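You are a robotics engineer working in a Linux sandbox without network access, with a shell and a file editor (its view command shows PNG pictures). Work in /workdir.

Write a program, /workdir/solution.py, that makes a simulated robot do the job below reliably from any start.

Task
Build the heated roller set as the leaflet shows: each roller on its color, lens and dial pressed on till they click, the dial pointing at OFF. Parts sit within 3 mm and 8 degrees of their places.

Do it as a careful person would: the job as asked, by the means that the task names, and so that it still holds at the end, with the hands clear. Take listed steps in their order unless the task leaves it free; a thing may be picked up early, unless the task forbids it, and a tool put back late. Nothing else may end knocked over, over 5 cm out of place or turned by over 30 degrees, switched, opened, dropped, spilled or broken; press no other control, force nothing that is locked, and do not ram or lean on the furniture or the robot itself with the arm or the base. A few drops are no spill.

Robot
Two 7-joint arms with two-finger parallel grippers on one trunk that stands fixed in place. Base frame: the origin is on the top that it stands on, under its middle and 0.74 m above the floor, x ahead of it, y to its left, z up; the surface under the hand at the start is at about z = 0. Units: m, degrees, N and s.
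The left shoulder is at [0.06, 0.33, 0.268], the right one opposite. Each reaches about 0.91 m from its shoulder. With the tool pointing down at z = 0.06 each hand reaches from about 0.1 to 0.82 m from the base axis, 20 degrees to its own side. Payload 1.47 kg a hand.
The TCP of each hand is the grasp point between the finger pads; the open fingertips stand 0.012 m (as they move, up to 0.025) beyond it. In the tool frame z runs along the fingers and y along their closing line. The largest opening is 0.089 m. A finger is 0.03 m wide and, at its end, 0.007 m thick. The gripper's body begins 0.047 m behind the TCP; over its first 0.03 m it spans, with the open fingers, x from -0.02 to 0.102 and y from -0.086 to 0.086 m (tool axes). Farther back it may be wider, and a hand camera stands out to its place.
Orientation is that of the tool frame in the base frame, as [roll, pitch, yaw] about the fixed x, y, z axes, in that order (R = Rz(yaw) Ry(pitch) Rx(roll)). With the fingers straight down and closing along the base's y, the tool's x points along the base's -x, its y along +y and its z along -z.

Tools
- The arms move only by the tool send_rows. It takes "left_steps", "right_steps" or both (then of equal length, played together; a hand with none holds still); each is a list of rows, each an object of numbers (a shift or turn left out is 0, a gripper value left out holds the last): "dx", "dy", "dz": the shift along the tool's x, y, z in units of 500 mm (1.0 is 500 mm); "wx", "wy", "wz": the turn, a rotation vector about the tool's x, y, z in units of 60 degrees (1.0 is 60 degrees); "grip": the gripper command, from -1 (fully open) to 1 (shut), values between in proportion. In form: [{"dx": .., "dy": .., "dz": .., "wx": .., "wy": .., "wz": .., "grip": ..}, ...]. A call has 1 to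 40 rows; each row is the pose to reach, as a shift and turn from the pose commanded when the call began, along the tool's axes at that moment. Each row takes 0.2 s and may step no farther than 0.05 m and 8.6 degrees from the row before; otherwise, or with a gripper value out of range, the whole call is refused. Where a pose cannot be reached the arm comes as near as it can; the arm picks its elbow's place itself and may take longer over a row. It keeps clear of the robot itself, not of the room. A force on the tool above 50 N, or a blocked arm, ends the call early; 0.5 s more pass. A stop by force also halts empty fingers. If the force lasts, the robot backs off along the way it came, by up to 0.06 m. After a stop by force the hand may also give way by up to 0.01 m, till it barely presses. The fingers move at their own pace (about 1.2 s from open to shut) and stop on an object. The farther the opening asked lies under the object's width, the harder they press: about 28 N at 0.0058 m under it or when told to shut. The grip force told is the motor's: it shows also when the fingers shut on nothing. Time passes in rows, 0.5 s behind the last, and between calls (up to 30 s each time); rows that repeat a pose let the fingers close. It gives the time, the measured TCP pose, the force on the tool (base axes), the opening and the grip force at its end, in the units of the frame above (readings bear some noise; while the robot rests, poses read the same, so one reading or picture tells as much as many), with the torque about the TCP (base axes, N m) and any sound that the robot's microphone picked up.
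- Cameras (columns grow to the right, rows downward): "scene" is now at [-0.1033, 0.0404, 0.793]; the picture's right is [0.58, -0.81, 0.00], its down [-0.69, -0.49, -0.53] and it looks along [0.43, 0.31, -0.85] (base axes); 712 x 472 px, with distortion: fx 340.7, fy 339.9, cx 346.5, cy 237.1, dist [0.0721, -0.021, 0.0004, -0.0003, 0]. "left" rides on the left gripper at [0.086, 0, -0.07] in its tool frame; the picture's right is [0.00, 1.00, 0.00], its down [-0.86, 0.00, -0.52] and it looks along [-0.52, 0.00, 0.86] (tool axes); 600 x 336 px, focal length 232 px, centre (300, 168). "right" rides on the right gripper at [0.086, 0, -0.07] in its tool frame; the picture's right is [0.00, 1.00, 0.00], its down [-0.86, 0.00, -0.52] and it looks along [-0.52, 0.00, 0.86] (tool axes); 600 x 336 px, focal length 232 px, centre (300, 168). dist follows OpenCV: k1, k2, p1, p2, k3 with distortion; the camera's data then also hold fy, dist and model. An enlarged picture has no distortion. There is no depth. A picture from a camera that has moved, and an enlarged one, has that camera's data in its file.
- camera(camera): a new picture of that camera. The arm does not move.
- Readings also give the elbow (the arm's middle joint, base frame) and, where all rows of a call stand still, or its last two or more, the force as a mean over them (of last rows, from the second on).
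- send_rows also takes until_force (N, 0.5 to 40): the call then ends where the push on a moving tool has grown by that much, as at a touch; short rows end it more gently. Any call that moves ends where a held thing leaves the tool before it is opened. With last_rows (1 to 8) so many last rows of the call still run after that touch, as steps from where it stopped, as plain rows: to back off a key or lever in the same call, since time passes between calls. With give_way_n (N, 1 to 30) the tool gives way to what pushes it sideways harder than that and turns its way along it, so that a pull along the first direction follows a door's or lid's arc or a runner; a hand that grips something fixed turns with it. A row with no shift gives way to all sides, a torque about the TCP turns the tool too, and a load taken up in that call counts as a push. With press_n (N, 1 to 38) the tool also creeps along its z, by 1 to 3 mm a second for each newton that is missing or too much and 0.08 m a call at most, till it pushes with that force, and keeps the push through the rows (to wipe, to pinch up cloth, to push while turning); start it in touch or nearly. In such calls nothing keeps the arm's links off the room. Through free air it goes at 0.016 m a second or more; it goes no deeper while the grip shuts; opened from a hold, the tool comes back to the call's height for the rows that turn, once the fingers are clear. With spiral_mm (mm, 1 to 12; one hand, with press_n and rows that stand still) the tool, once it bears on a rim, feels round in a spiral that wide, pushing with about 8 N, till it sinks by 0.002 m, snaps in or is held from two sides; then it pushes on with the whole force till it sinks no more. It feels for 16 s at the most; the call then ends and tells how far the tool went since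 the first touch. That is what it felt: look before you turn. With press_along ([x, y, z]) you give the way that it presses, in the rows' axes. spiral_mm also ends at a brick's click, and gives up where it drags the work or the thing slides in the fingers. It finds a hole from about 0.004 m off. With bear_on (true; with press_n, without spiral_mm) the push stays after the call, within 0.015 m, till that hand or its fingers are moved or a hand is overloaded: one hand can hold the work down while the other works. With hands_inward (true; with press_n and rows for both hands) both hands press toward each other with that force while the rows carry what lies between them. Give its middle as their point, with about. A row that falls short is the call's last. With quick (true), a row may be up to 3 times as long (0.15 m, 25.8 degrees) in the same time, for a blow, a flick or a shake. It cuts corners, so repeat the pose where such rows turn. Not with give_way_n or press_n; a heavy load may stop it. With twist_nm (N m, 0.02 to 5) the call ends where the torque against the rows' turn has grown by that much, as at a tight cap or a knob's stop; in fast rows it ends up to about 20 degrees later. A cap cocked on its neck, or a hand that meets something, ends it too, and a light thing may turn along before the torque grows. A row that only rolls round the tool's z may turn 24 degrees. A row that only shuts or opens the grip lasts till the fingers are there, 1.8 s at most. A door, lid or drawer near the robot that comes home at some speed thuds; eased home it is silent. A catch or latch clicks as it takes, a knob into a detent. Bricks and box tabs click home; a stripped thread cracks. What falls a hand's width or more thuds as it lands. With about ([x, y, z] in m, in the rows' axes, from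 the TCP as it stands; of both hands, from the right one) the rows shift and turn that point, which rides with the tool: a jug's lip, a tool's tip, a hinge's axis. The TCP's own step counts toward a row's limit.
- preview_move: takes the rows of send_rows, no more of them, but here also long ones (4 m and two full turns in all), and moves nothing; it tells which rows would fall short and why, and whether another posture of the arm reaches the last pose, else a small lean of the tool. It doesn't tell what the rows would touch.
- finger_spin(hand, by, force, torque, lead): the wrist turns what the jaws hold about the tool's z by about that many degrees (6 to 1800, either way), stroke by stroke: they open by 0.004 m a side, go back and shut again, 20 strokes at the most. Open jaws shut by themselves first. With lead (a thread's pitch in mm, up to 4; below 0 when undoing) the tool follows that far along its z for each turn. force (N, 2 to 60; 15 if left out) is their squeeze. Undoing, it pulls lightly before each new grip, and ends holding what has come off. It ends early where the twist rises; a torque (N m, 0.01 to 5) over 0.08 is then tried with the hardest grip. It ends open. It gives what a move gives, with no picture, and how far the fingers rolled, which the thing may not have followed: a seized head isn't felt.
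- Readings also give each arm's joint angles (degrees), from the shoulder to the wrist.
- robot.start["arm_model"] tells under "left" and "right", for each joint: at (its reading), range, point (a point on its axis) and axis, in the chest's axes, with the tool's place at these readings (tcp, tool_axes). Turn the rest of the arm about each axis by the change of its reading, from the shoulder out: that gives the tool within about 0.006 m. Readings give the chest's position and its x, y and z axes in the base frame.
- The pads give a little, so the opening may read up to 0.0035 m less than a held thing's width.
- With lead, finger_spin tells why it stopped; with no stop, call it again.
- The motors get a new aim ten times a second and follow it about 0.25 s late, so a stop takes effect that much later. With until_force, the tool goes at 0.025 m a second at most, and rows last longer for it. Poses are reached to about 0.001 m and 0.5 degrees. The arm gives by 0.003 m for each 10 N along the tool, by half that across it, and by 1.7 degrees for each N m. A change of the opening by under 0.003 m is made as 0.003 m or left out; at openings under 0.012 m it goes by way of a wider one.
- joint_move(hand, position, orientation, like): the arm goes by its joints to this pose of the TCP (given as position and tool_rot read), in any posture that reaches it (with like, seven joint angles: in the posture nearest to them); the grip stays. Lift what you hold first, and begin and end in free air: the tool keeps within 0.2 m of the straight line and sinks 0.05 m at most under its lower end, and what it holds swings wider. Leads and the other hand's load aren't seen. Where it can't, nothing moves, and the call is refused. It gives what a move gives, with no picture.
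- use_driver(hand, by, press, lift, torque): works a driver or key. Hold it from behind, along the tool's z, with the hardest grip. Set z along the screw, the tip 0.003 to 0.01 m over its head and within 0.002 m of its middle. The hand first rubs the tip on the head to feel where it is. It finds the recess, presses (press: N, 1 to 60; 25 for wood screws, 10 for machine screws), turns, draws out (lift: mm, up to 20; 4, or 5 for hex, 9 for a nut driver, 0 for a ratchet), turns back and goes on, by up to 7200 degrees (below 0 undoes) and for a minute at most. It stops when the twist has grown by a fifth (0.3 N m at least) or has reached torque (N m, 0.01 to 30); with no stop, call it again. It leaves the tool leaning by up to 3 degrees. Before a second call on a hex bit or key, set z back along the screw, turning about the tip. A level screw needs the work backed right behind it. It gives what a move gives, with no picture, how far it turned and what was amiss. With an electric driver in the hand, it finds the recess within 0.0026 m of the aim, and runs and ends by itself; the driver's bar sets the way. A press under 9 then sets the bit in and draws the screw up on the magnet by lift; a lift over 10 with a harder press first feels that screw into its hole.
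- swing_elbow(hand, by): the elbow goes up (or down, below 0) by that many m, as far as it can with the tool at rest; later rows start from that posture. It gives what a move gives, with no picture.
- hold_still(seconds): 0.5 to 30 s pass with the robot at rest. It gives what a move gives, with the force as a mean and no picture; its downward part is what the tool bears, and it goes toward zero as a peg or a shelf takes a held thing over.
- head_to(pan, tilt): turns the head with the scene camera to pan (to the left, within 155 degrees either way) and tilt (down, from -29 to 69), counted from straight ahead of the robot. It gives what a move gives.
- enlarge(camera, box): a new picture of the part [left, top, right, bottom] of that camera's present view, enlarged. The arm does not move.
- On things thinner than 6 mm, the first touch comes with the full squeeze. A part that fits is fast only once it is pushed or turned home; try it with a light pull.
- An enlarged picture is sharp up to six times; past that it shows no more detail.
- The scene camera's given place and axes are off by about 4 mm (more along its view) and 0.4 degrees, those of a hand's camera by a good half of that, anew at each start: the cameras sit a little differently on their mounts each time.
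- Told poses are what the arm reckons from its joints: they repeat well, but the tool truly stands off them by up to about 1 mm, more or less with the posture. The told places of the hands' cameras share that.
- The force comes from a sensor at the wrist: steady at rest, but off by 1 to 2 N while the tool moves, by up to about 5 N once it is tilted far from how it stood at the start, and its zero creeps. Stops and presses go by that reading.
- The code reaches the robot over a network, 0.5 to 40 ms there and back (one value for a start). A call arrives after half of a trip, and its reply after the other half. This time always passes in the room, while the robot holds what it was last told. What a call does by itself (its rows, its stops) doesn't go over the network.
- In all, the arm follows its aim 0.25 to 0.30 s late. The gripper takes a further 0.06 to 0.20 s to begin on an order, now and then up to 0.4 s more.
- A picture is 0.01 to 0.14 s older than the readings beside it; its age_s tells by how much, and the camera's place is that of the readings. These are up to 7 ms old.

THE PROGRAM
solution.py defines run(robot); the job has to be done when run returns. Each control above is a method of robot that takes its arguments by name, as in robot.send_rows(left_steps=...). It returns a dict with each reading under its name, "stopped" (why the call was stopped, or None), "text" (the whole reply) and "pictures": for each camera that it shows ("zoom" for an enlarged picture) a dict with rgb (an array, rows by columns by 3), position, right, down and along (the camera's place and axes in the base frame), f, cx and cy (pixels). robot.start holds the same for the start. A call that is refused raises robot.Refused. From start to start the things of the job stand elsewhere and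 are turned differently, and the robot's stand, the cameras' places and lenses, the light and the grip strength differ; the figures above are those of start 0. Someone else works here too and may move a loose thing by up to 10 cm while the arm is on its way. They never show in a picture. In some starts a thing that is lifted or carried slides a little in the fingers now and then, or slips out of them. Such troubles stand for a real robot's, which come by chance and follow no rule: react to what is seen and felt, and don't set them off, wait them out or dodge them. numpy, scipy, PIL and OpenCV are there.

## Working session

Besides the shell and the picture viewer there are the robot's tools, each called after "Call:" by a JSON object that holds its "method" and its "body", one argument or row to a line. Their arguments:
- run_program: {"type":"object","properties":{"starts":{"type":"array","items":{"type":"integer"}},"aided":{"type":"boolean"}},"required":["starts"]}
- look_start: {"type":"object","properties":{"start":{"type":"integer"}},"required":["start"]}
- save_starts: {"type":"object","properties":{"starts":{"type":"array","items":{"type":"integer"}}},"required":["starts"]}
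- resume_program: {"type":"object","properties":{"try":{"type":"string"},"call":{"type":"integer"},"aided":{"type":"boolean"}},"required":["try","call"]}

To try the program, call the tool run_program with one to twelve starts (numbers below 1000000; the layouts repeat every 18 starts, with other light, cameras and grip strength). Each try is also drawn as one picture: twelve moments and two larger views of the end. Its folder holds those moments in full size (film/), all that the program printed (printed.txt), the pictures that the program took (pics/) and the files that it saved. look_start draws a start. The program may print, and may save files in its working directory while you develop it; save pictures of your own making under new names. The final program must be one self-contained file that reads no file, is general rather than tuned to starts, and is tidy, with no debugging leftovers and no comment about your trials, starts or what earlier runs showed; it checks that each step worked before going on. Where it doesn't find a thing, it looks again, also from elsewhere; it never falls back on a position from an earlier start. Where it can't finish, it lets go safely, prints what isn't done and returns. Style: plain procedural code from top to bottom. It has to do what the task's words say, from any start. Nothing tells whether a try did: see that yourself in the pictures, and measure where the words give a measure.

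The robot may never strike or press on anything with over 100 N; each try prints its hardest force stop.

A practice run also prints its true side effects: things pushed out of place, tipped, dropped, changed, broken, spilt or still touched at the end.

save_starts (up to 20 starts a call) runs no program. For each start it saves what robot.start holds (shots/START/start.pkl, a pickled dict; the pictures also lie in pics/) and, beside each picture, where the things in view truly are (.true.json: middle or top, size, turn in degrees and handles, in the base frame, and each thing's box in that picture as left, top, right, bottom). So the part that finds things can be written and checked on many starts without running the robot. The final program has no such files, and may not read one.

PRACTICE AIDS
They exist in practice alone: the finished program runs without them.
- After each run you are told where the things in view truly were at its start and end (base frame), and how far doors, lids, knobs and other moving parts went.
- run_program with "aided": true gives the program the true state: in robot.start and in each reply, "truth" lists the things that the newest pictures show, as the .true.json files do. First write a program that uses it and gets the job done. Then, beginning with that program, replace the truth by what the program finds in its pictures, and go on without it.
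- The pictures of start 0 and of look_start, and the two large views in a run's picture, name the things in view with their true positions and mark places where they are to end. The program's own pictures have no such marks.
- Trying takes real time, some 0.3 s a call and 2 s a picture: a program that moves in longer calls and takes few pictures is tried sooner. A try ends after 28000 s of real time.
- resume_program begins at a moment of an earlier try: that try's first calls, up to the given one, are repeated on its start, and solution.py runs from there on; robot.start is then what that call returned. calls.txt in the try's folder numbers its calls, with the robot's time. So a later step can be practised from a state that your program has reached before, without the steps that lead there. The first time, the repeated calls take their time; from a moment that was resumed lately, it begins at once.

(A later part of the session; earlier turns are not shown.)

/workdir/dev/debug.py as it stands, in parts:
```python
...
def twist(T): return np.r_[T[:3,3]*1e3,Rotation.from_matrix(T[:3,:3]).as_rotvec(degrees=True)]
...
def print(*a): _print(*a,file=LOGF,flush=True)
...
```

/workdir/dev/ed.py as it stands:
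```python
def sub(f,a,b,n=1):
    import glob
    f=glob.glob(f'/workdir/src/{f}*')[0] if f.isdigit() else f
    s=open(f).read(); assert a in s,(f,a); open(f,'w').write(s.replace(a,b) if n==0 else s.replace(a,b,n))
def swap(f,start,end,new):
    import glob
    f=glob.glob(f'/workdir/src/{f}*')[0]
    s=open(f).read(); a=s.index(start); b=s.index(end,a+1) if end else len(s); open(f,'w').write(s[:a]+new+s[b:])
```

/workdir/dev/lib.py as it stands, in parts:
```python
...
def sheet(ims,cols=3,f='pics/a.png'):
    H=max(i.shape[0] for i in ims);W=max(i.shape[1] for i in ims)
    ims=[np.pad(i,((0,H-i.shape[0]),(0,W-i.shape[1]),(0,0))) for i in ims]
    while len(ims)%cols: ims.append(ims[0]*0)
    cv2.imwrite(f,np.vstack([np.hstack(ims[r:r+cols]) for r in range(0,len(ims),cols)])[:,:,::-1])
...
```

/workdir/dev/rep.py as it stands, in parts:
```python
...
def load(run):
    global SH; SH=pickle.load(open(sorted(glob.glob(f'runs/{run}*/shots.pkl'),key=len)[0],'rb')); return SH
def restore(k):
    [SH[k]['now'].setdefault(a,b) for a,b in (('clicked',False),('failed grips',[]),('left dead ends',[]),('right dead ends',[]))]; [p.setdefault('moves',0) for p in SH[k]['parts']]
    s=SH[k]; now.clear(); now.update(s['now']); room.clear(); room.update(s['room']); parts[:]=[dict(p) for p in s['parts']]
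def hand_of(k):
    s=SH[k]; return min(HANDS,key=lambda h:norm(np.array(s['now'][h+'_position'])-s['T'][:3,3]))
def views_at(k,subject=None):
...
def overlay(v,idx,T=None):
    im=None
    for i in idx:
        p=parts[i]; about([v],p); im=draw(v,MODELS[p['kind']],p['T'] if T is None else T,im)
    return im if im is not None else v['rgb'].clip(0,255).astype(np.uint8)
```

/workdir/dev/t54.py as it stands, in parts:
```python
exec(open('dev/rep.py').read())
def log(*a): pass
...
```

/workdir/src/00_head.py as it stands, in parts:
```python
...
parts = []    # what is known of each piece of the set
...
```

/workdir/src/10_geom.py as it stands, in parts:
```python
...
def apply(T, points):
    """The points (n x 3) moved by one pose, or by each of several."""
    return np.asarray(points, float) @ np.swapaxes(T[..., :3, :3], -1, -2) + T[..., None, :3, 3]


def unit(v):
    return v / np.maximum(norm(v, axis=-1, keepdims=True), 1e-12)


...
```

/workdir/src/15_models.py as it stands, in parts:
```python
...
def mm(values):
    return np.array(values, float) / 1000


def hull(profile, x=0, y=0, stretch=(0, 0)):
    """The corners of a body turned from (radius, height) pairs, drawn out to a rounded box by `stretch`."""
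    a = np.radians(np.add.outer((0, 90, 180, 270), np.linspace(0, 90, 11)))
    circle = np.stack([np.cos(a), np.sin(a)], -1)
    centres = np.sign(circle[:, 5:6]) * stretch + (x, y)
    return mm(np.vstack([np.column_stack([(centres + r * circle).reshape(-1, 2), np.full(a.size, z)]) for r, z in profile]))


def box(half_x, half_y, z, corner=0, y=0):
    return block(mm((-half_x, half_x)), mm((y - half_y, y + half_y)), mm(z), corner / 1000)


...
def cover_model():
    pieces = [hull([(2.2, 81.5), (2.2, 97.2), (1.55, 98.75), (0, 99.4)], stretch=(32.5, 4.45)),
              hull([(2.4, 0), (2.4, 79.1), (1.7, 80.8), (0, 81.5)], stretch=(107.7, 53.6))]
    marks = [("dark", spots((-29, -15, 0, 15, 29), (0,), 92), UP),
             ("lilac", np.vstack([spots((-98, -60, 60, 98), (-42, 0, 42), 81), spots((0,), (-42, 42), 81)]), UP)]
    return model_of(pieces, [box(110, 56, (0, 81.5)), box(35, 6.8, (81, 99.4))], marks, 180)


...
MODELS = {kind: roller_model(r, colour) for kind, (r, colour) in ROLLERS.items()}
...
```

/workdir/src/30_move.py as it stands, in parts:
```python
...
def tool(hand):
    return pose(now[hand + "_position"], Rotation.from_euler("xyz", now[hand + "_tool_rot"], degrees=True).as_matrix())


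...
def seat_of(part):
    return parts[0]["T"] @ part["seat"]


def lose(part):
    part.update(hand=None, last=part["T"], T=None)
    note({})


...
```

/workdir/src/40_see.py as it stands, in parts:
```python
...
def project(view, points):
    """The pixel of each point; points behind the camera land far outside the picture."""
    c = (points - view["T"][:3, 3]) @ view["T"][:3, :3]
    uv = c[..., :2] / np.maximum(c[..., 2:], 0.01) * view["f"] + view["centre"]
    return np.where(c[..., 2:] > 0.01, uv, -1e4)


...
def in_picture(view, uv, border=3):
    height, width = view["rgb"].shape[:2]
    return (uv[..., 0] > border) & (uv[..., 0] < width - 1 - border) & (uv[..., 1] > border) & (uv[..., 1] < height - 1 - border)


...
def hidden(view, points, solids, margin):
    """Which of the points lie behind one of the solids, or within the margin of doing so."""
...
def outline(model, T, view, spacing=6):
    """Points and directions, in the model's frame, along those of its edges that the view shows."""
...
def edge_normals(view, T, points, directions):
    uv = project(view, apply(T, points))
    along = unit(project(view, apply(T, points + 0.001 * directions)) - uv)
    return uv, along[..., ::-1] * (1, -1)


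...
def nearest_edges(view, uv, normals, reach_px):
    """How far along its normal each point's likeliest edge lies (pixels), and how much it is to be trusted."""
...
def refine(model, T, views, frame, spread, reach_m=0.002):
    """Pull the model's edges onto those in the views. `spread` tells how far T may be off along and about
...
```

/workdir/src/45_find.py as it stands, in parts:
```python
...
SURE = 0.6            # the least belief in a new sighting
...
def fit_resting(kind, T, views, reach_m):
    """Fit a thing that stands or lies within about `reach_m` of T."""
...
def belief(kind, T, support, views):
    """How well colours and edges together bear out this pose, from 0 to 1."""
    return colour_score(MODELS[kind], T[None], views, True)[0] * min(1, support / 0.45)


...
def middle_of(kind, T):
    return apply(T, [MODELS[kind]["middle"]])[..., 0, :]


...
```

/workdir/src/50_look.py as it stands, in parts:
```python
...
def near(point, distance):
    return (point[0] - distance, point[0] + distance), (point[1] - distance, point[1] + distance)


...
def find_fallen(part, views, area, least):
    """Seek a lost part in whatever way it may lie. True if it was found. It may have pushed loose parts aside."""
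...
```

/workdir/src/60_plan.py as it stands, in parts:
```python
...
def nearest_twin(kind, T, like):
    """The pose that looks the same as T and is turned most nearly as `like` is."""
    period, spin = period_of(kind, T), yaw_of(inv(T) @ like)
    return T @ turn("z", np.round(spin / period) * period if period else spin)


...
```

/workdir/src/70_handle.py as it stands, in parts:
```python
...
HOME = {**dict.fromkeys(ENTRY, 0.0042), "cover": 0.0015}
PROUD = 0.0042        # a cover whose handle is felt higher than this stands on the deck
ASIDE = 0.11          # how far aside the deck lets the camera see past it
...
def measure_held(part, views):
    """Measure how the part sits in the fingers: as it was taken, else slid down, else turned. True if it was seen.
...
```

```bash
cd /workdir && export OMP_NUM_THREADS=1 OPENBLAS_NUM_THREADS=1 && cat > dev/t55.py <<'EOF'
exec(open('dev/rep.py').read())
def log(*a): pass
load(sys.argv[1]); n=len(SH)
v=views_at(n-2,15)[0]; hand=hand_of(n-2)
g=SH[n-3]['parts'][15]['in_hand']; m=SH[n-1]['parts'][15]['in_hand']
ims=[]
for ih in (g,m):
    T=tool(hand)@ih
    im=cv2.resize(v['rgb'].clip(0,255).astype(np.uint8),None,fx=2.5,fy=2.5,interpolation=cv2.INTER_CUBIC)
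    P,D=outline(MODELS['cover'],T,v); uv,nn=edge_normals(v,T,P,D)
    for p in uv: cv2.circle(im,tuple(np.round(((p+0.5)*2.5-0.5)*16).astype(int)),16,(0,255,0),-1,cv2.LINE_AA,4)
    ims.append(im[:,250:1250])
sheet(ims,2)
EOF
python dev/t55.py 038_start55
```

```text
(no output)
```

View /workdir/pics/a.png

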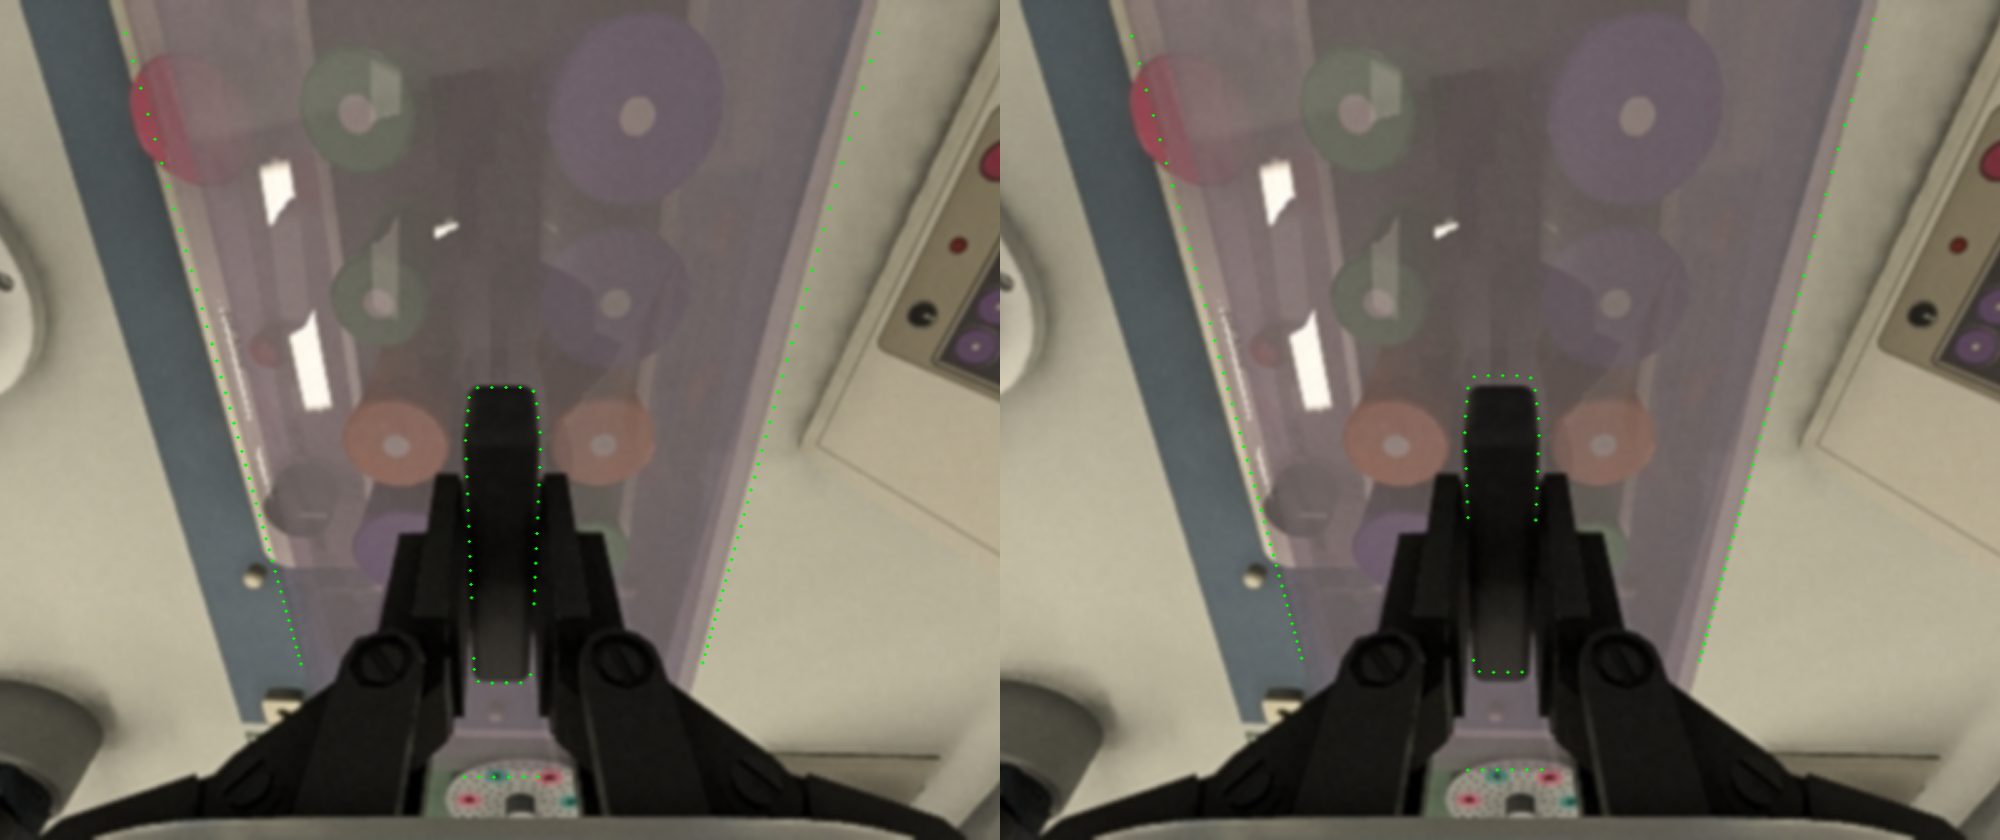

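```bash
cd /workdir && export OMP_NUM_THREADS=1 OPENBLAS_NUM_THREADS=1 && cat > dev/t56.py <<'EOF'
exec(open('dev/rep.py').read())
def log(*a): pass
np.set_printoptions(precision=2,suppress=True,linewidth=220,floatmode='fixed',sign=' ')
H=MODELS['cover']['pieces'][0]
def offs(v,T,a,b,direction):
    P=mm(np.linspace(a,b,30)); D=np.tile(unit(P[-1]-P[0]),(30,1)); uv,n=edge_normals(v,T,P,D); ok=in_picture(v,uv)&~hidden(v,apply(T,P),v['robot'],0.002)
    if ok.sum()<5: return np.nan
    slope=np.sum((project(v,apply(T,P+mm(direction)))-uv)*n,1)
    off,tr=nearest_edges(v,uv,n,np.clip(np.abs(slope)*2.5,2.5,25)); ok&=tr>0
    return np.median((off/slope)[ok]) if ok.sum()>4 else np.nan
for run in sys.argv[1:]:
    load(run); n=len(SH); out=[]
    k=max(k for k,s in enumerate(SH) if not s['parts'][15]['hand'] and not s['parts'][15]['due'])
    g=SH[n-3]['parts'][15]['in_hand']
    for kk,name in ((k-1,'far'),(k,'near'),(n-2,'held')):
        v=views_at(kk,15)[0]; hand=hand_of(kk)
        T=tool(hand)@g if name=='held' else SH[kk+1]['parts'][15]['T'] if name=='far' else None
        if T is None: T=fit_resting('cover',parts[15]['T'],[v],0.003)[0]
        s=np.sign((inv(T)@v['T'])[0,3])
        side=[offs(v,T,(-90,y*55.4,80.8),(90,y*55.4,80.8),(0,y,0)) for y in (1,-1)]
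        out+=[name,np.array([np.mean(side),offs(v,T,(s*109.4,-45,80.8),(s*109.4,45,80.8),(s,0,0)),offs(v,T,(-s*109.4,-45,80.8),(-s*109.4,45,80.8),(-s,0,0)),offs(v,T,(s*34.7,-4,81.5),(s*34.7,4,81.5),(s,0,0)),offs(v,T,(-s*34.05,-4,98.75),(-s*34.05,4,98.75),(-s,0,0))])]
    print(run[4:],*out)
EOF
python dev/t56.py $(ls runs | grep -E "^038" | grep -v 70)
```

```text
start54 far [-0.37   nan -0.73 -0.07  0.45] near [-1.13   nan -3.17 -0.19 -0.32] held [-3.46   nan  2.86  2.37   nan]
start55 far [-0.61   nan -0.45  0.00  0.08] near [-0.93   nan -2.03 -0.06  0.18] held [-0.13   nan -4.02  0.32 -0.53]
start56 far [-0.53   nan -1.77 -0.11 -0.42] near [-0.78   nan -3.27 -0.17 -0.56] held [-0.59   nan -2.59  0.20 -0.88]
start57 far [-0.51   nan -0.60 -0.24  0.19] near [-0.95   nan -1.39 -0.08  0.26] held [-0.59   nan -0.52 -0.22  0.38]
start59 far [-0.62   nan  0.14  0.20 -0.02] near [-1.03   nan -2.22 -0.04 -0.16] held [ 0.07   nan -2.19 -0.14  0.34]
start61 far [-0.57   nan -2.75 -0.13 -0.08] near [-0.87   nan -3.56 -0.13 -0.18] held [-1.10   nan  3.68 -0.19 -0.66]
start64 far [-0.61   nan  0.88  0.11  0.07] near [-0.88   nan -2.45 -0.08 -0.07] held [-1.36   nan -3.99  0.07 -0.67]
start65 far [-0.79   nan -1.61 -0.26  0.41] near [-0.81   nan -2.86 -0.17 -0.45] held [-1.57   nan  1.89  2.56   nan]
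start67 far [-0.80   nan -1.86 -1.05  0.04] near [-0.95   nan -3.22 -0.11 -0.86] held [-1.60   nan   nan -0.06 -0.63]
start68 far [-0.65   nan  2.35  0.31  0.30] near [-0.90   nan -3.10 -0.07 -0.21] held [-0.73   nan -4.47  0.01 -0.32]
start83 far [-0.47   nan -2.06  0.04  0.41] near [-0.56   nan -2.36 -0.08 -0.02] held [-0.19   nan -1.84 -0.17 -0.13]
```

```bash
cd /workdir && export OMP_NUM_THREADS=1 OPENBLAS_NUM_THREADS=1 && grep -h -A12 '"roller cover"' shots/0/pics/000_scene.true.json | head -0; python - <<'EOF'
import json
for t in json.load(open('/workdir/shots/0/pics/000_scene.true.json'))['things']:
    if 'cover' in t['name']: print(t)
EOF
cat > dev/t57.py <<'EOF'
exec(open('dev/rep.py').read())
def log(*a): pass
load('038_start55'); n=len(SH)
k=max(k for k,s in enumerate(SH) if not s['parts'][15]['hand'] and not s['parts'][15]['due'])
ims=[]
for kk in (k-1,k,n-1):
    v=views_at(kk,15)[0]; T=fit_resting('cover',parts[15]['T'] if kk!=n-1 else seat_of(parts[15]),[v],0.003)[0]
    im=cv2.resize(v['rgb'].clip(0,255).astype(np.uint8),None,fx=2,fy=2,interpolation=cv2.INTER_CUBIC)
    P,D=outline(MODELS['cover'],T,v); uv,nn=edge_normals(v,T,P,D)
    for p in uv: cv2.circle(im,tuple(np.round(((p+0.5)*2-0.5)*16).astype(int)),12,(0,255,0),-1,cv2.LINE_AA,4)
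    ims.append(im[:,300:900])
sheet(ims,3)
EOF
python dev/t57.py
```

```text
{'name': 'roller cover', 'centre': [0.407, 0.513, 0.05], 'size': [0.22, 0.112, 0.099], 'yaw': -92.0, 'tilt': 0, 'foot_top_z': [0.0, 0.099], 'box': [295, 139, 356, 213]}
```

View /workdir/pics/a.png

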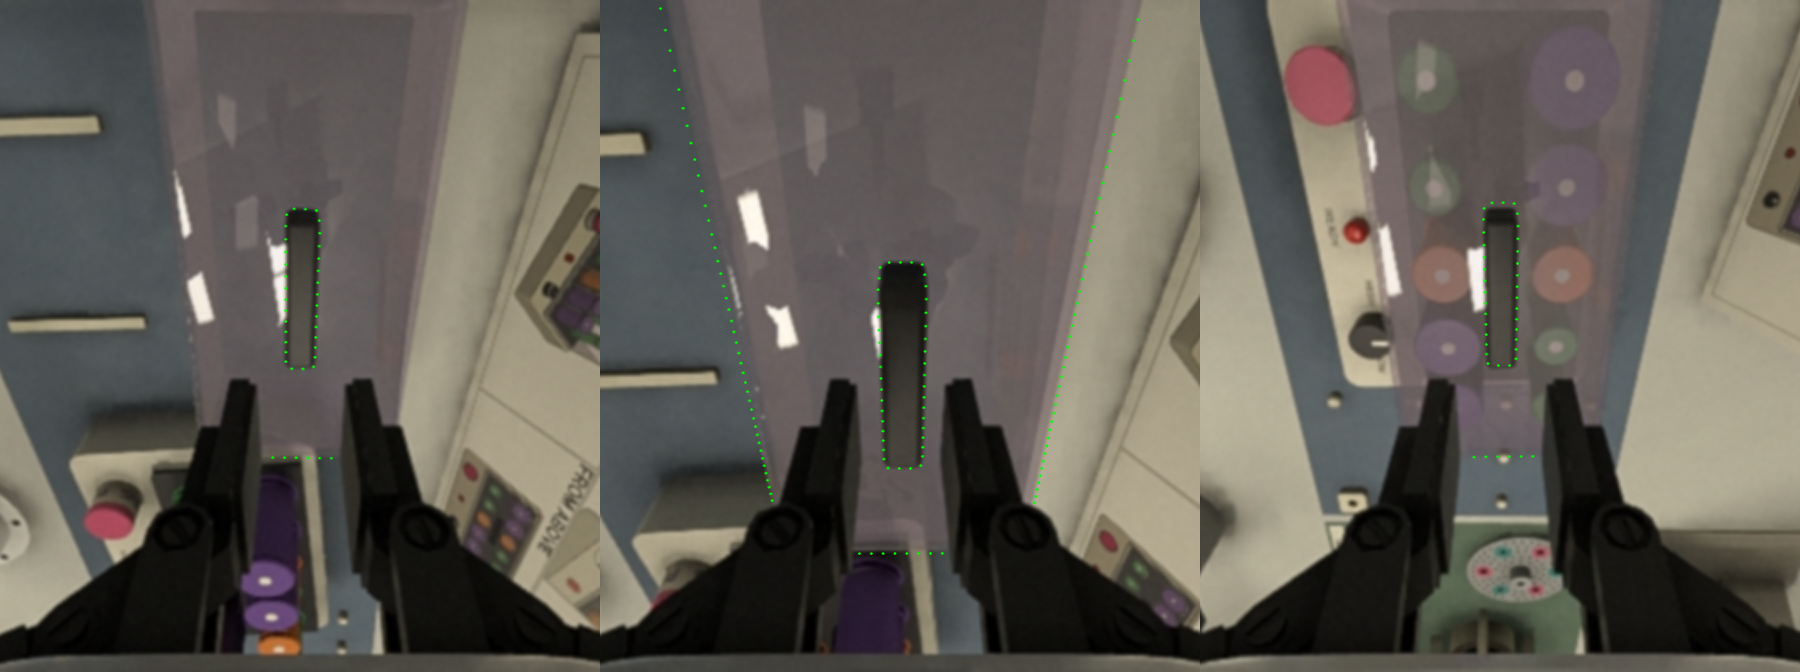

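```bash
cd /workdir && export OMP_NUM_THREADS=1 OPENBLAS_NUM_THREADS=1 && cat > dev/t58.py <<'EOF'
exec(open('dev/rep.py').read())
def log(*a): pass
np.set_printoptions(precision=1,suppress=True,linewidth=220,floatmode='fixed',sign=' ')
M=MODELS['cover']; OLD=dict(M)
def variant(r,w=56,l=110,h=81.5):
    a=np.radians((0,22.5,45,67.5,90))
    M['pieces']=[OLD['pieces'][0],hull([(r,0)]+list(zip(r*np.cos(a),h-r+r*np.sin(a))),stretch=(l-r,w-r))]
    M['solids']=[box(110,56,(0,h-r),r),box(110-r,56-r,(h-r,h)),OLD['solids'][1]]
data=[]
for run in sys.argv[1:]:
    load(run); n=len(SH)
    k=max(k for k,s in enumerate(SH) if not s['parts'][15]['hand'] and not s['parts'][15]['due'])
    V=[views_at(kk,15) for kk in (k-1,k,n-3,n-2)]; tools=[]
    for kk in (n-3,n-2): restore(kk); tools.append(tool(hand_of(kk)))
    g=SH[n-3]['parts'][15]['in_hand']; T0=SH[k]['parts'][15]['T']; T0=nearest_twin('cover',T0,T0)
    Tg=SH[k]['parts'][15]['T']; data.append((run,V,tools,g,T0,hand_of(n-2),n,SH))
for par in (None,(4,),(5,),(6,),(7,),(6,56,110,82),(4,55.5,109.5)):
    if par: variant(*par)
    rows=[]
    for run,V,tools,g,T0,hand,n,SH in data:
        A,sa=fit_resting('cover',T0,V[0],0.008); B,sb=fit_resting('cover',A,V[1],0.003)
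        restore(n-2); p=parts[15]; p.update(in_hand=g,T=tool(hand)@g); measure_held(p,V[3]); d=(p['in_hand'][:3,3]-g[:3,3])*1e3
        sc=refine(M,p['T'],V[3],p['T'],(1e-5,)*3+(1e-3,)*3)[1]
        rows.append([sa*10,sb*10,sc*10,*twist(inv(A)@B)[[0,1,2,5]],*d])
    rows=np.array(rows); print(par,'mean',np.median(rows,0),'sd',rows.std(0),flush=True)
EOF
python dev/t58.py $(ls runs | grep -E "^038" | grep -v "70\|54\|65")
```

```text
None mean [ 7.0  5.5  6.9  0.1 -0.1 -0.5  0.2  1.2  0.1  0.6] sd [ 0.4  0.7  0.8  0.2  0.3  0.1  0.3  1.4  0.5  0.8]
(4,) mean [ 7.2  7.1  7.4  0.1 -0.0 -0.5  0.1  0.3 -0.2  0.3] sd [ 0.4  0.6  0.8  0.2  0.3  0.1  0.1  0.8  0.3  0.5]
(5,) mean [ 7.5  7.9  7.6  0.3 -0.0 -0.3  0.0  0.3  0.0  0.1] sd [ 0.4  0.5  0.5  0.2  0.3  0.1  0.1  0.9  0.3  0.5]
(6,) mean [ 7.7  8.0  7.7  0.2 -0.0 -0.0  0.1  0.1 -0.0 -0.3] sd [ 0.4  0.6  0.3  0.6  0.3  0.1  0.1  0.5  0.4  0.5]
(7,) mean [ 7.2  7.7  7.4  0.2 -0.0  0.3  0.1 -1.2 -0.2 -0.9] sd [ 0.4  0.6  0.6  0.8  0.3  0.1  0.2  1.1  0.4  0.7]
(6, 56, 110, 82) mean [ 7.7  8.1  7.5  0.3  0.0 -0.2  0.0  0.4  0.1 -0.1] sd [ 0.4  0.6  0.5  0.2  0.3  0.1  0.1  0.7  0.3  0.6]
(4, 55.5, 109.5) mean [ 7.6  8.0  7.5  0.3  0.0 -0.2  0.1  0.4  0.0 -0.0] sd [ 0.5  0.5  0.5  0.2  0.3  0.1  0.1  0.7  0.3  0.5]
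```

```bash
cd /workdir && export OMP_NUM_THREADS=1 OPENBLAS_NUM_THREADS=1 && python - <<'EOF'
exec(open('dev/ed.py').read())
sub('15','hull([(2.4, 0), (2.4, 79.1), (1.7, 80.8), (0, 81.5)], stretch=(107.7, 53.6))','hull([(6, 0), (6, 75.8), (5.5, 78.1), (4.2, 80), (2.3, 81.3), (0, 81.8)], stretch=(104, 50))')
sub('15','[box(110, 56, (0, 81.5)), box(35, 6.8, (81, 99.4))]','[box(110, 56, (0, 77), 6), box(108, 54, (77, 81), 4), box(35, 6.8, (81, 99.4))]')
sub('70','PROUD = 0.0042 ','PROUD = 0.0027 ')
sub('dev/t58.py',"(None,(4,),(5,),(6,),(7,),(6,56,110,82),(4,55.5,109.5))","(None,)")
sub('dev/t58.py',"rows=np.array(rows);","rows=np.array(rows); print(rows);")
EOF
python dev/t58.py $(ls runs | grep -E "^038" | grep -v "70"); cat dev/t41.py
```

```text
[[ 6.6  8.3  8.0  1.4  0.6 -0.2  0.7 -0.2  0.1  5.8]
 [ 7.2  8.1  7.9  1.5 -0.3  0.0  0.1  0.5  0.1 -0.1]
 [ 7.2  7.3  7.4 -0.2 -0.1 -0.0  0.0  0.2  0.3  0.0]
 [ 8.4  8.6  8.4  0.7  0.8 -0.1  0.1 -0.6  0.1 -0.2]
 [ 8.2  8.7  8.0  0.4 -0.0 -0.2  0.0  0.4 -0.6 -1.1]
 [ 7.4  6.9  6.8  0.2  0.1 -0.1 -0.2  0.0  0.0 -0.3]
 [ 7.2  7.6  6.7  0.2  0.0 -0.1  0.1  0.0  0.9  0.1]
 [ 8.1  8.1  7.7  0.5  0.1 -0.1 -0.0  1.3  0.1  4.5]
 [ 7.5  7.7  7.9  0.1 -0.0 -0.2 -0.2 -0.9  0.0  0.1]
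 [ 7.8  8.4  7.3  0.0  0.0 -0.1  0.1  0.0 -0.3 -1.0]
 [ 7.6  8.1  8.0  0.4  0.1  0.1  0.0  0.5 -0.4 -0.1]]
None mean [ 7.5  8.1  7.9  0.4  0.0 -0.1  0.0  0.0  0.1 -0.1] sd [ 0.5  0.5  0.5  0.5  0.3  0.1  0.2  0.6  0.4  2.2]
# survey regression and false flips on recorded runs
exec(open('dev/rep.py').read())
def log(*a): pass
for run in sys.argv[1:]:
    load(run); s=int(run.split('start')[1])
    ks=[k for k in range(len(SH)) if SH[k]['shot']['f']<240 and ('unknown' in SH[k]['room'] or 'uncertain' in SH[k]['room']) and SH[k]['now'].get('t',0)<60 and not any('last' in p for p in SH[k]['parts'])]
    if not ks: continue
    V=[v for k in ks for v in views_at(k)]; t=time.process_time()
    parts[:]=list_parts(); ok=lay_out_room(V); find_missing(V,TABLE_AREA); tr=truth(s); errs=[]
    for p in parts:
        if p['T'] is None: errs.append(p['kind']+' LOST'); continue
        e=min([norm(np.array(x['centre'][:2])-p['T'][:2,3]) for x in tr if x['kind']==p['kind']] or [0])
        if e>0.005: errs.append(f"{p['kind']} {e*1e3:.0f}")
    flips=0;n=0
    for k in range(len(SH)):
        if SH[k]['shot']['f']<240 and k not in ks:
            h=[i for i,p in enumerate(SH[k]['parts']) if p['hand']==hand_of(k) and p['kind'] in ROLLERS]
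            if h:
                v=views_at(k,h[0]); p=parts[h[0]]; T=p['T']; n+=1
                if right_way_round(p['kind'],T,v)[:3,2]@T[:3,2]<0: flips+=1; errs.append(f'flip{k}')
    print(run,len(ks),ok,errs,n,flips,round(time.process_time()-t),flush=True)
```

```bash
cd /workdir && export OMP_NUM_THREADS=1 OPENBLAS_NUM_THREADS=1 && (python dev/t41.py 038_start54 038_start55 038_start56 038_start57 038_start59 038_start61 > /tmp/a.txt & python dev/t41.py 038_start64 038_start65 038_start67 038_start68 038_start70 037_start49 > /tmp/b.txt; wait; cat /tmp/a.txt /tmp/b.txt)
```

```text
038_start54 4 True ['lens 10', 'cover 6'] 20 0 26
038_start55 4 True ['lens 8'] 20 0 27
038_start56 4 True ['lens 9', 'cover 5'] 20 0 29
038_start57 4 True ['lens 10'] 20 0 29
038_start59 4 True ['lens 11'] 20 0 28
038_start61 4 True ['lens 12'] 24 0 30
038_start64 4 True ['lens 11'] 20 0 26
038_start65 4 True ['lens 9'] 20 0 24
038_start67 4 True ['lens 10'] 20 0 31
038_start68 4 True ['lens 8'] 20 0 28
038_start70 4 True ['lens 10'] 21 0 30
037_start49 4 True ['lens 9'] 20 0 31
```

```bash
cd /workdir && grep -n -B6 -A75 "dial is no longer" runs/038_start70/log.txt | cut -c1-170
```

```text
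154-    [440] found dial 0.9308 [135.36 144.15  -0.29   0.    -0.01 -61.33]
155-    [440] plan dial right 0 300 [ 72.  11.   9. 124.  -2.  46.  39.] [ -0.    -0.    26.27 109.58 142.8    0.  ]
156-    [451] sight dial [-0.34 -0.28 -0.51  0.1   0.04 -0.02] 0.8294 0.9487
157-    [453] sight dial [ 0.16  0.05  0.    0.07  0.01 -0.19] 0.8538 0.4862
158-    [458] closed 0.0275 0.028 [-0.3, -0.3, 0.4]
159-    [461] STOP stopped in row 4 (right hand): the held thing left the tool
160:the dial is no longer between the fingers
161-    [467] found dial 0.5414 [195.19 209.26  -0.    -0.    -0.    47.24]
162-    [470] found dial 0.4158 [ 385.59  -68.83   -0.      0.      0.   -150.66]
163-    [470] fallen dial 0.9213 [201.88 204.64  10.58] [-0.41  0.77 -0.49]
164-    [484] joint_move off [  77.22   16.8    -3.55   83.58    6.9    85.39 -135.  ] [  71.8   16.7    3.1   83.8    5.    85.2 -134. ]
165-    [497] fallen dial 0.9323 [202.25 204.26   9.6 ] [ 0.1  -0.89 -0.45]
166-    [527] fallen dial 0.9339 [201.75 204.65   9.11] [-0.88  0.12 -0.46]
167-    [527] plan dial left 100 423 [ 94. -57. -39. 169. -45.  79. -93.] [-17.81   0.   -15.48 103.24  -0.   147.45]
168-    [551] sight dial [-1.96 -0.15  3.67 19.64  5.81 10.52] 0.2727 0.465
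169-    [551] unfit 0.0042 20.4873
170-things round the dial are not as they were
171-    [575] fallen dial 0.9378 [201.99 204.3    9.23] [-0.54 -0.7  -0.46]
172-    [575] plan dial left 100 347 [ 93. -48. -28. 170. -43.  79. -33.] [-13.77   0.    -9.   127.28  -0.   127.28]
173-    [600] sight dial [-3.54 -0.3   6.82 23.91  1.14 12.4 ] 0.2584 0.4361
174-    [600] unfit 0.0077 23.8916
175-things round the dial are not as they were
176-    [627] fallen dial 0.9268 [202.16 204.55   8.34] [-0.01  0.01 -1.  ]
177-    [627] plan dial left 100 348 [-23.  15.  79. 138. -18.  91.   3.] [-18.5    0.   -14.8   76.07  -0.   163.14]
178-    [649] sight dial [ 0.66 -0.47  0.67 -0.18 -0.08 18.94] 0.8365 0.7594
179-    [651] sight dial [ 0.83  0.28 -0.28  0.02 -0.14  3.11] 0.8659 0.7672
180-    [654] STOP stopped in row 7 (left hand): touch
181-    [655] closed 0.0281 0.028 [0.5, 0.6, 0.4]
182-    [658] held dial [-0.18 -0.06  0.17 -0.02 -2.02 -0.09] 0.7834
183-    [658] meeting 161.0644 [-57.  83.  84. 120.   6.  87. -69.] [ 58. -38.   4. 143.  -5.  43. -27.]
184-    [663] held dial [ 0.25 -0.25 -0.21  1.29  2.71 -0.52] 0.608
185-    [668] offered [  1.07   1.23  -0.8   -1.9   -1.26 141.32] 0.8783
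186-    [668] unfit 0.0018 140.6602
187-the dial was not offered as expected
188-    [669] held dial [ 0.09  0.25  2.27 -3.77  3.23 -0.41] 0.6011
189-    [669] meeting 204.5576 [-52.  91.  88. 134.  -1.  46. -57.] [  4. -32.  -7. 145.  50.  88.  27.]
190-    [676] held dial [-0.63  0.11 -1.09  3.07 -3.65 -1.98] 0.7817
191-    [680] offered [ 0.37  0.03 -1.08  0.   -0.32  0.8 ] 0.8851
192-    [681] offered [ 0.01  0.09  0.24 -0.01  0.07  0.99] 0.8958
193-    [685] closed 0.0281 0.028 [0.0, 0.7, -0.1]
194-    [697] REFUSED joint_move [  62.54   18.4     6.19  108.79  -12.48   40.21 -147.  ] [  6.2 -36.4  -3.1 153.8  58.7  78.6  24.1] it found no way there; nothing move
195-    [703] held dial [ 0.15 -0.32 -0.6  -0.14  0.23  1.89] 0.847
196-    [703] heater [ 0.16 -0.32 -0.04  0.1  -0.06  0.06] 0.8378
197-    [706] held dial [-0.02  0.03 -0.    0.09  0.17  0.13] 0.7814
198-    [706] heater [-0.46 -0.05 -0.1   0.13  0.17 -0.1 ] 0.8872
199-    [712] STOP stopped in row 6 (right hand): touch
200-    [714] lowered 0.0011 [-0.1, 0.1, -0.1] [-0.06, -0.02, -0.01]
201-    [714] in 0.0011
202-    [720] heater [ 0.01 -0.02  0.05 -0.05 -0.04  0.12] 0.9481
203-    [720] sight dial [ 0.58 -0.6  -0.42  0.03  0.01 -1.51] 0.8605 0.9133
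204-    [730] STOP stopped in row 10 (right hand): touch
205-    [730] touched dial True 0.0034
206-    [732] SOUND 'snap' ['heard: snap']
207-    [732] press 16 {'give_way_n': 2} 0.0864 True [-0.5, -1.6, 16.4] [-0.19, 0.07, -0.03]
208-    [734] press 3 {'give_way_n': 2} 0.0866 True [1.0, 0.9, 3.4] [-0.01, 0.03, 0.0]
209-    [738] heater [ 0.12  0.28  0.29  0.08 -0.07 -0.13] 0.8944
210-    [738] check dial [-0.04  0.28 -0.35 -0.01 -0.01 -1.16] 0.7362 0.9527
211-    [741] found lens 0.8657 [ 209.36 -153.84    6.97  -18.76   88.57   18.76]
212-    [741] plan lens left 100 200 [ 70.  15.   5. 118.  -2.  47.  99.] [-17.97   0.    -9.7  127.28  -0.   127.28]
213-    [754] sight lens [ 0.    0.06 -0.58 -0.32 -0.01 -0.  ] 0.7207 0.9416
214-    [757] sight lens [-0.1   0.21  0.47  1.19 -0.01 -0.  ] 0.7037 0.9264
215-    [761] closed 0.0079 0.008 [0.1, 0.3, 0.0]
216-    [764] held lens [ 0.11  0.15  0.48 -0.05 -1.79  0.02] 0.7282
217-    [764] meeting 134.266 [ 60. -19.  -2. 136.   2.  45.  -9.] [  8.  -8. -16. 134.  52. 101. -45.]
218-    [769] held lens [ 0.01 -0.03 -0.01 -0.01 -0.03  0.  ] 0.7379
219-    [773] offered [-0.2   0.26 -1.19 -0.05  1.75  0.  ] 0.7797
220-    [775] offered [-0.16  0.06 -0.08 -0.04  0.24 -0.07] 0.8065
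221-    [779] closed 0.014 0.014 [0.2, 0.1, -0.2]
222-    [791] held lens [ 0.08  0.    0.01  0.   -0.    0.  ] 0.5231
223-    [791] held lens [ 0.08  0.    0.01  0.   -0.    0.  ] 0.5231
224-    [791] held lens [ 0.08  0.    0.01  0.   -0.    0.  ] 0.5231
225-    [791] heater [-0.35 -0.23 -0.11 -0.1   0.36  0.1 ] 0.8513
226-    [794] held lens [-0.01 -0.01  0.02  0.    0.    0.  ] 0.5538
227-    [794] held lens [-0.01 -0.01  0.02  0.    0.    0.  ] 0.5538
228-    [794] held lens [-0.01 -0.01  0.02  0.    0.    0.  ] 0.5538
229-    [794] heater [ 0.64  0.44 -0.31  0.18 -0.09 -0.17] 0.8725
230-    [799] STOP stopped in row 10 (right hand): touch
231-    [800] lowered 0.002 [-0.2, 0.3, 0.1] [-0.05, -0.02, 0.01]
232-    [800] in 0.002
233-    [810] STOP stopped in row 9 (right hand): touch
234-    [810] touched lens True 0.0035
235-    [812] SOUND 'snap' ['heard: snap']
```

```bash
cd /workdir && export OMP_NUM_THREADS=1 OPENBLAS_NUM_THREADS=1 && cat > dev/t59.py <<'EOF'
exec(open('dev/rep.py').read())
load('038_start70')
for k,s in enumerate(SH):
    if 460<s['now'].get('t',0)<630: print(k,round(s['now']['t']),hand_of(k),round(s['shot']['f']),s['T'][:3,3].round(3))
EOF
python dev/t59.py
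```

```text
83 467 right 232 [0.149 0.203 0.445]
84 470 right 232 [0.3   0.179 0.416]
85 480 right 232 [0.18  0.362 0.354]
86 480 right 1220 [0.18  0.362 0.354]
87 484 right 232 [0.116 0.159 0.376]
88 484 right 1220 [0.116 0.159 0.376]
89 493 right 232 [0.274 0.14  0.376]
90 493 right 1220 [0.274 0.14  0.376]
91 497 right 232 [0.352 0.285 0.256]
92 497 right 961 [0.352 0.285 0.256]
93 514 right 232 [0.246 0.115 0.226]
94 514 right 765 [0.246 0.115 0.226]
95 518 right 232 [0.334 0.172 0.206]
96 518 right 765 [0.334 0.172 0.206]
97 522 right 232 [0.235 0.337 0.205]
98 522 right 770 [0.235 0.337 0.205]
99 527 right 232 [0.148 0.177 0.24 ]
100 527 right 765 [0.148 0.177 0.24 ]
101 551 left 232 [0.118 0.186 0.182]
102 551 left 1239 [0.118 0.186 0.182]
103 555 left 232 [0.137 0.22  0.242]
104 555 left 779 [0.137 0.22  0.242]
105 565 right 232 [0.151 0.17  0.24 ]
106 565 right 765 [0.151 0.17  0.24 ]
107 572 right 232 [0.332 0.183 0.205]
108 572 right 765 [0.332 0.183 0.205]
109 575 right 232 [0.304 0.294 0.206]
110 575 right 770 [0.304 0.294 0.206]
111 600 left 232 [0.14  0.126 0.143]
112 600 left 1040 [0.14  0.126 0.143]
113 611 right 232 [0.14  0.175 0.24 ]
114 611 right 770 [0.14  0.175 0.24 ]
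115 621 right 232 [0.291 0.105 0.205]
116 621 right 770 [0.291 0.105 0.205]
117 624 right 232 [0.33  0.213 0.206]
118 624 right 770 [0.33  0.213 0.206]
119 627 right 232 [0.19  0.262 0.24 ]
120 627 right 765 [0.19  0.262 0.24 ]
```

```bash
cd /workdir && export OMP_NUM_THREADS=1 OPENBLAS_NUM_THREADS=1 && cat > dev/t59.py <<'EOF'
exec(open('dev/rep.py').read())
load('038_start70')
_ff=fit_fallen
def fit_fallen(kind,T,views,r):
    F,s=_ff(kind,T,views,r); print('  guess',middle_of(kind,T)*1e3,T[:3,2].round(2),'->',middle_of(kind,F)*1e3,F[:3,2].round(2),round(s,2),round(belief(kind,F,s,views),3)); return F,s
ims=[]
for ks in ((85,87,89,91),(93,95,97,99)):
    V=[v for k in ks for v in views_at(k,12)]; p=parts[12]; point=middle_of('dial',p['T']); lose(p)
    t=time.time(); find_fallen(p,V,near(point,0.045),SURE); print(time.time()-t)
    ims+=[overlay(v,[12])[:,120:480] for v in V[1::2]]
sheet(ims,4)
EOF
python dev/t59.py
```

```text
  guess [200.091 206.454   8.65 ] [-0.  0. -1.] -> [202.252 204.635   8.751] [ 0. -0. -1.] 0.88 0.904
  guess [200.091 206.454  15.749] [-0.59 -0.64 -0.5 ] -> [203.066 204.939  11.517] [-0.66 -0.44 -0.61] 0.54 0.932
  guess [203.692 206.454  15.749] [ 0.68 -0.53 -0.5 ] -> [202.281 204.601   8.715] [ 0.01 -0.02 -1.  ] 0.84 0.927
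  guess [200.091 206.454  14.   ] [-0.99  0.16  0.  ] -> [196.886 206.638   4.847] [-1.   -0.03  0.01] 0.34 0.648
  guess [203.692 206.454  19.681] [-0.49 -0.08 -0.87] -> [202.259 204.651   8.737] [ 0. -0. -1.] 0.89 0.91
  guess [200.091 206.454  15.749] [-0.59  0.64 -0.5 ] -> [201.834 205.122   8.954] [-0.34  0.33 -0.88] 0.52 0.928
  guess [200.091 210.055  19.681] [ 0.12 -0.48 -0.87] -> [202.469 204.655   9.579] [ 0.13 -0.61 -0.78] 0.48 0.925
  guess [203.692 206.454  15.749] [ 0.47  0.73 -0.5 ] -> [202.263 204.641   8.735] [ 0. -0. -1.] 0.87 0.92
  guess [203.692 202.853  14.   ] [-0.08 -1.    0.  ] -> [202.255 204.264   9.597] [ 0.1  -0.89 -0.45] 0.48 0.932
    fallen dial 0.932305905456178 [202.255 204.264   9.597] [ 0.097 -0.887 -0.452]
12.843287944793701
  guess [200.467 206.077   8.65 ] [-0. -0. -1.] -> [202.243 204.707   8.33 ] [ 0.    0.01 -1.  ] 0.9 0.941
  guess [204.068 206.077  15.749] [-0.85 -0.14 -0.5 ] -> [201.75  204.651   9.112] [-0.88  0.12 -0.46] 0.47 0.934
  guess [200.467 206.077  15.749] [-0.35 -0.79 -0.5 ] -> [203.24  205.413  11.16 ] [-0.18 -0.76 -0.63] 0.38 0.787
  guess [204.068 202.476  15.749] [-0.59  0.64 -0.5 ] -> [202.717 204.559  10.643] [-0.52  0.64 -0.57] 0.38 0.773
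  guess [204.068 198.875  19.681] [-0.04  0.5  -0.87] -> [202.19  204.791   8.327] [-0.01  0.04 -1.  ] 0.88 0.908
  guess [204.068 202.476  15.749] [ 0.82 -0.28 -0.5 ] -> [201.92  204.129  10.757] [ 0.77 -0.35 -0.53] 0.34 0.671
  guess [204.068 206.077  15.749] [ 0.47  0.73 -0.5 ] -> [202.136 204.416  11.38 ] [ 0.    0.88 -0.47] 0.37 0.748
  guess [204.068 206.077  19.681] [ 0.12 -0.48 -0.87] -> [201.413 206.075  13.232] [ 0.4  -0.57 -0.72] 0.39 0.807
  guess [196.866 206.077  14.491] [-0.2   0.46  0.87] -> [202.422 204.426  11.55 ] [0.08 0.48 0.87] 0.32 0.473
    fallen dial 0.9411223602899931 [202.243 204.707   8.33 ] [ 0.005  0.014 -1.   ]
12.606602430343628
```

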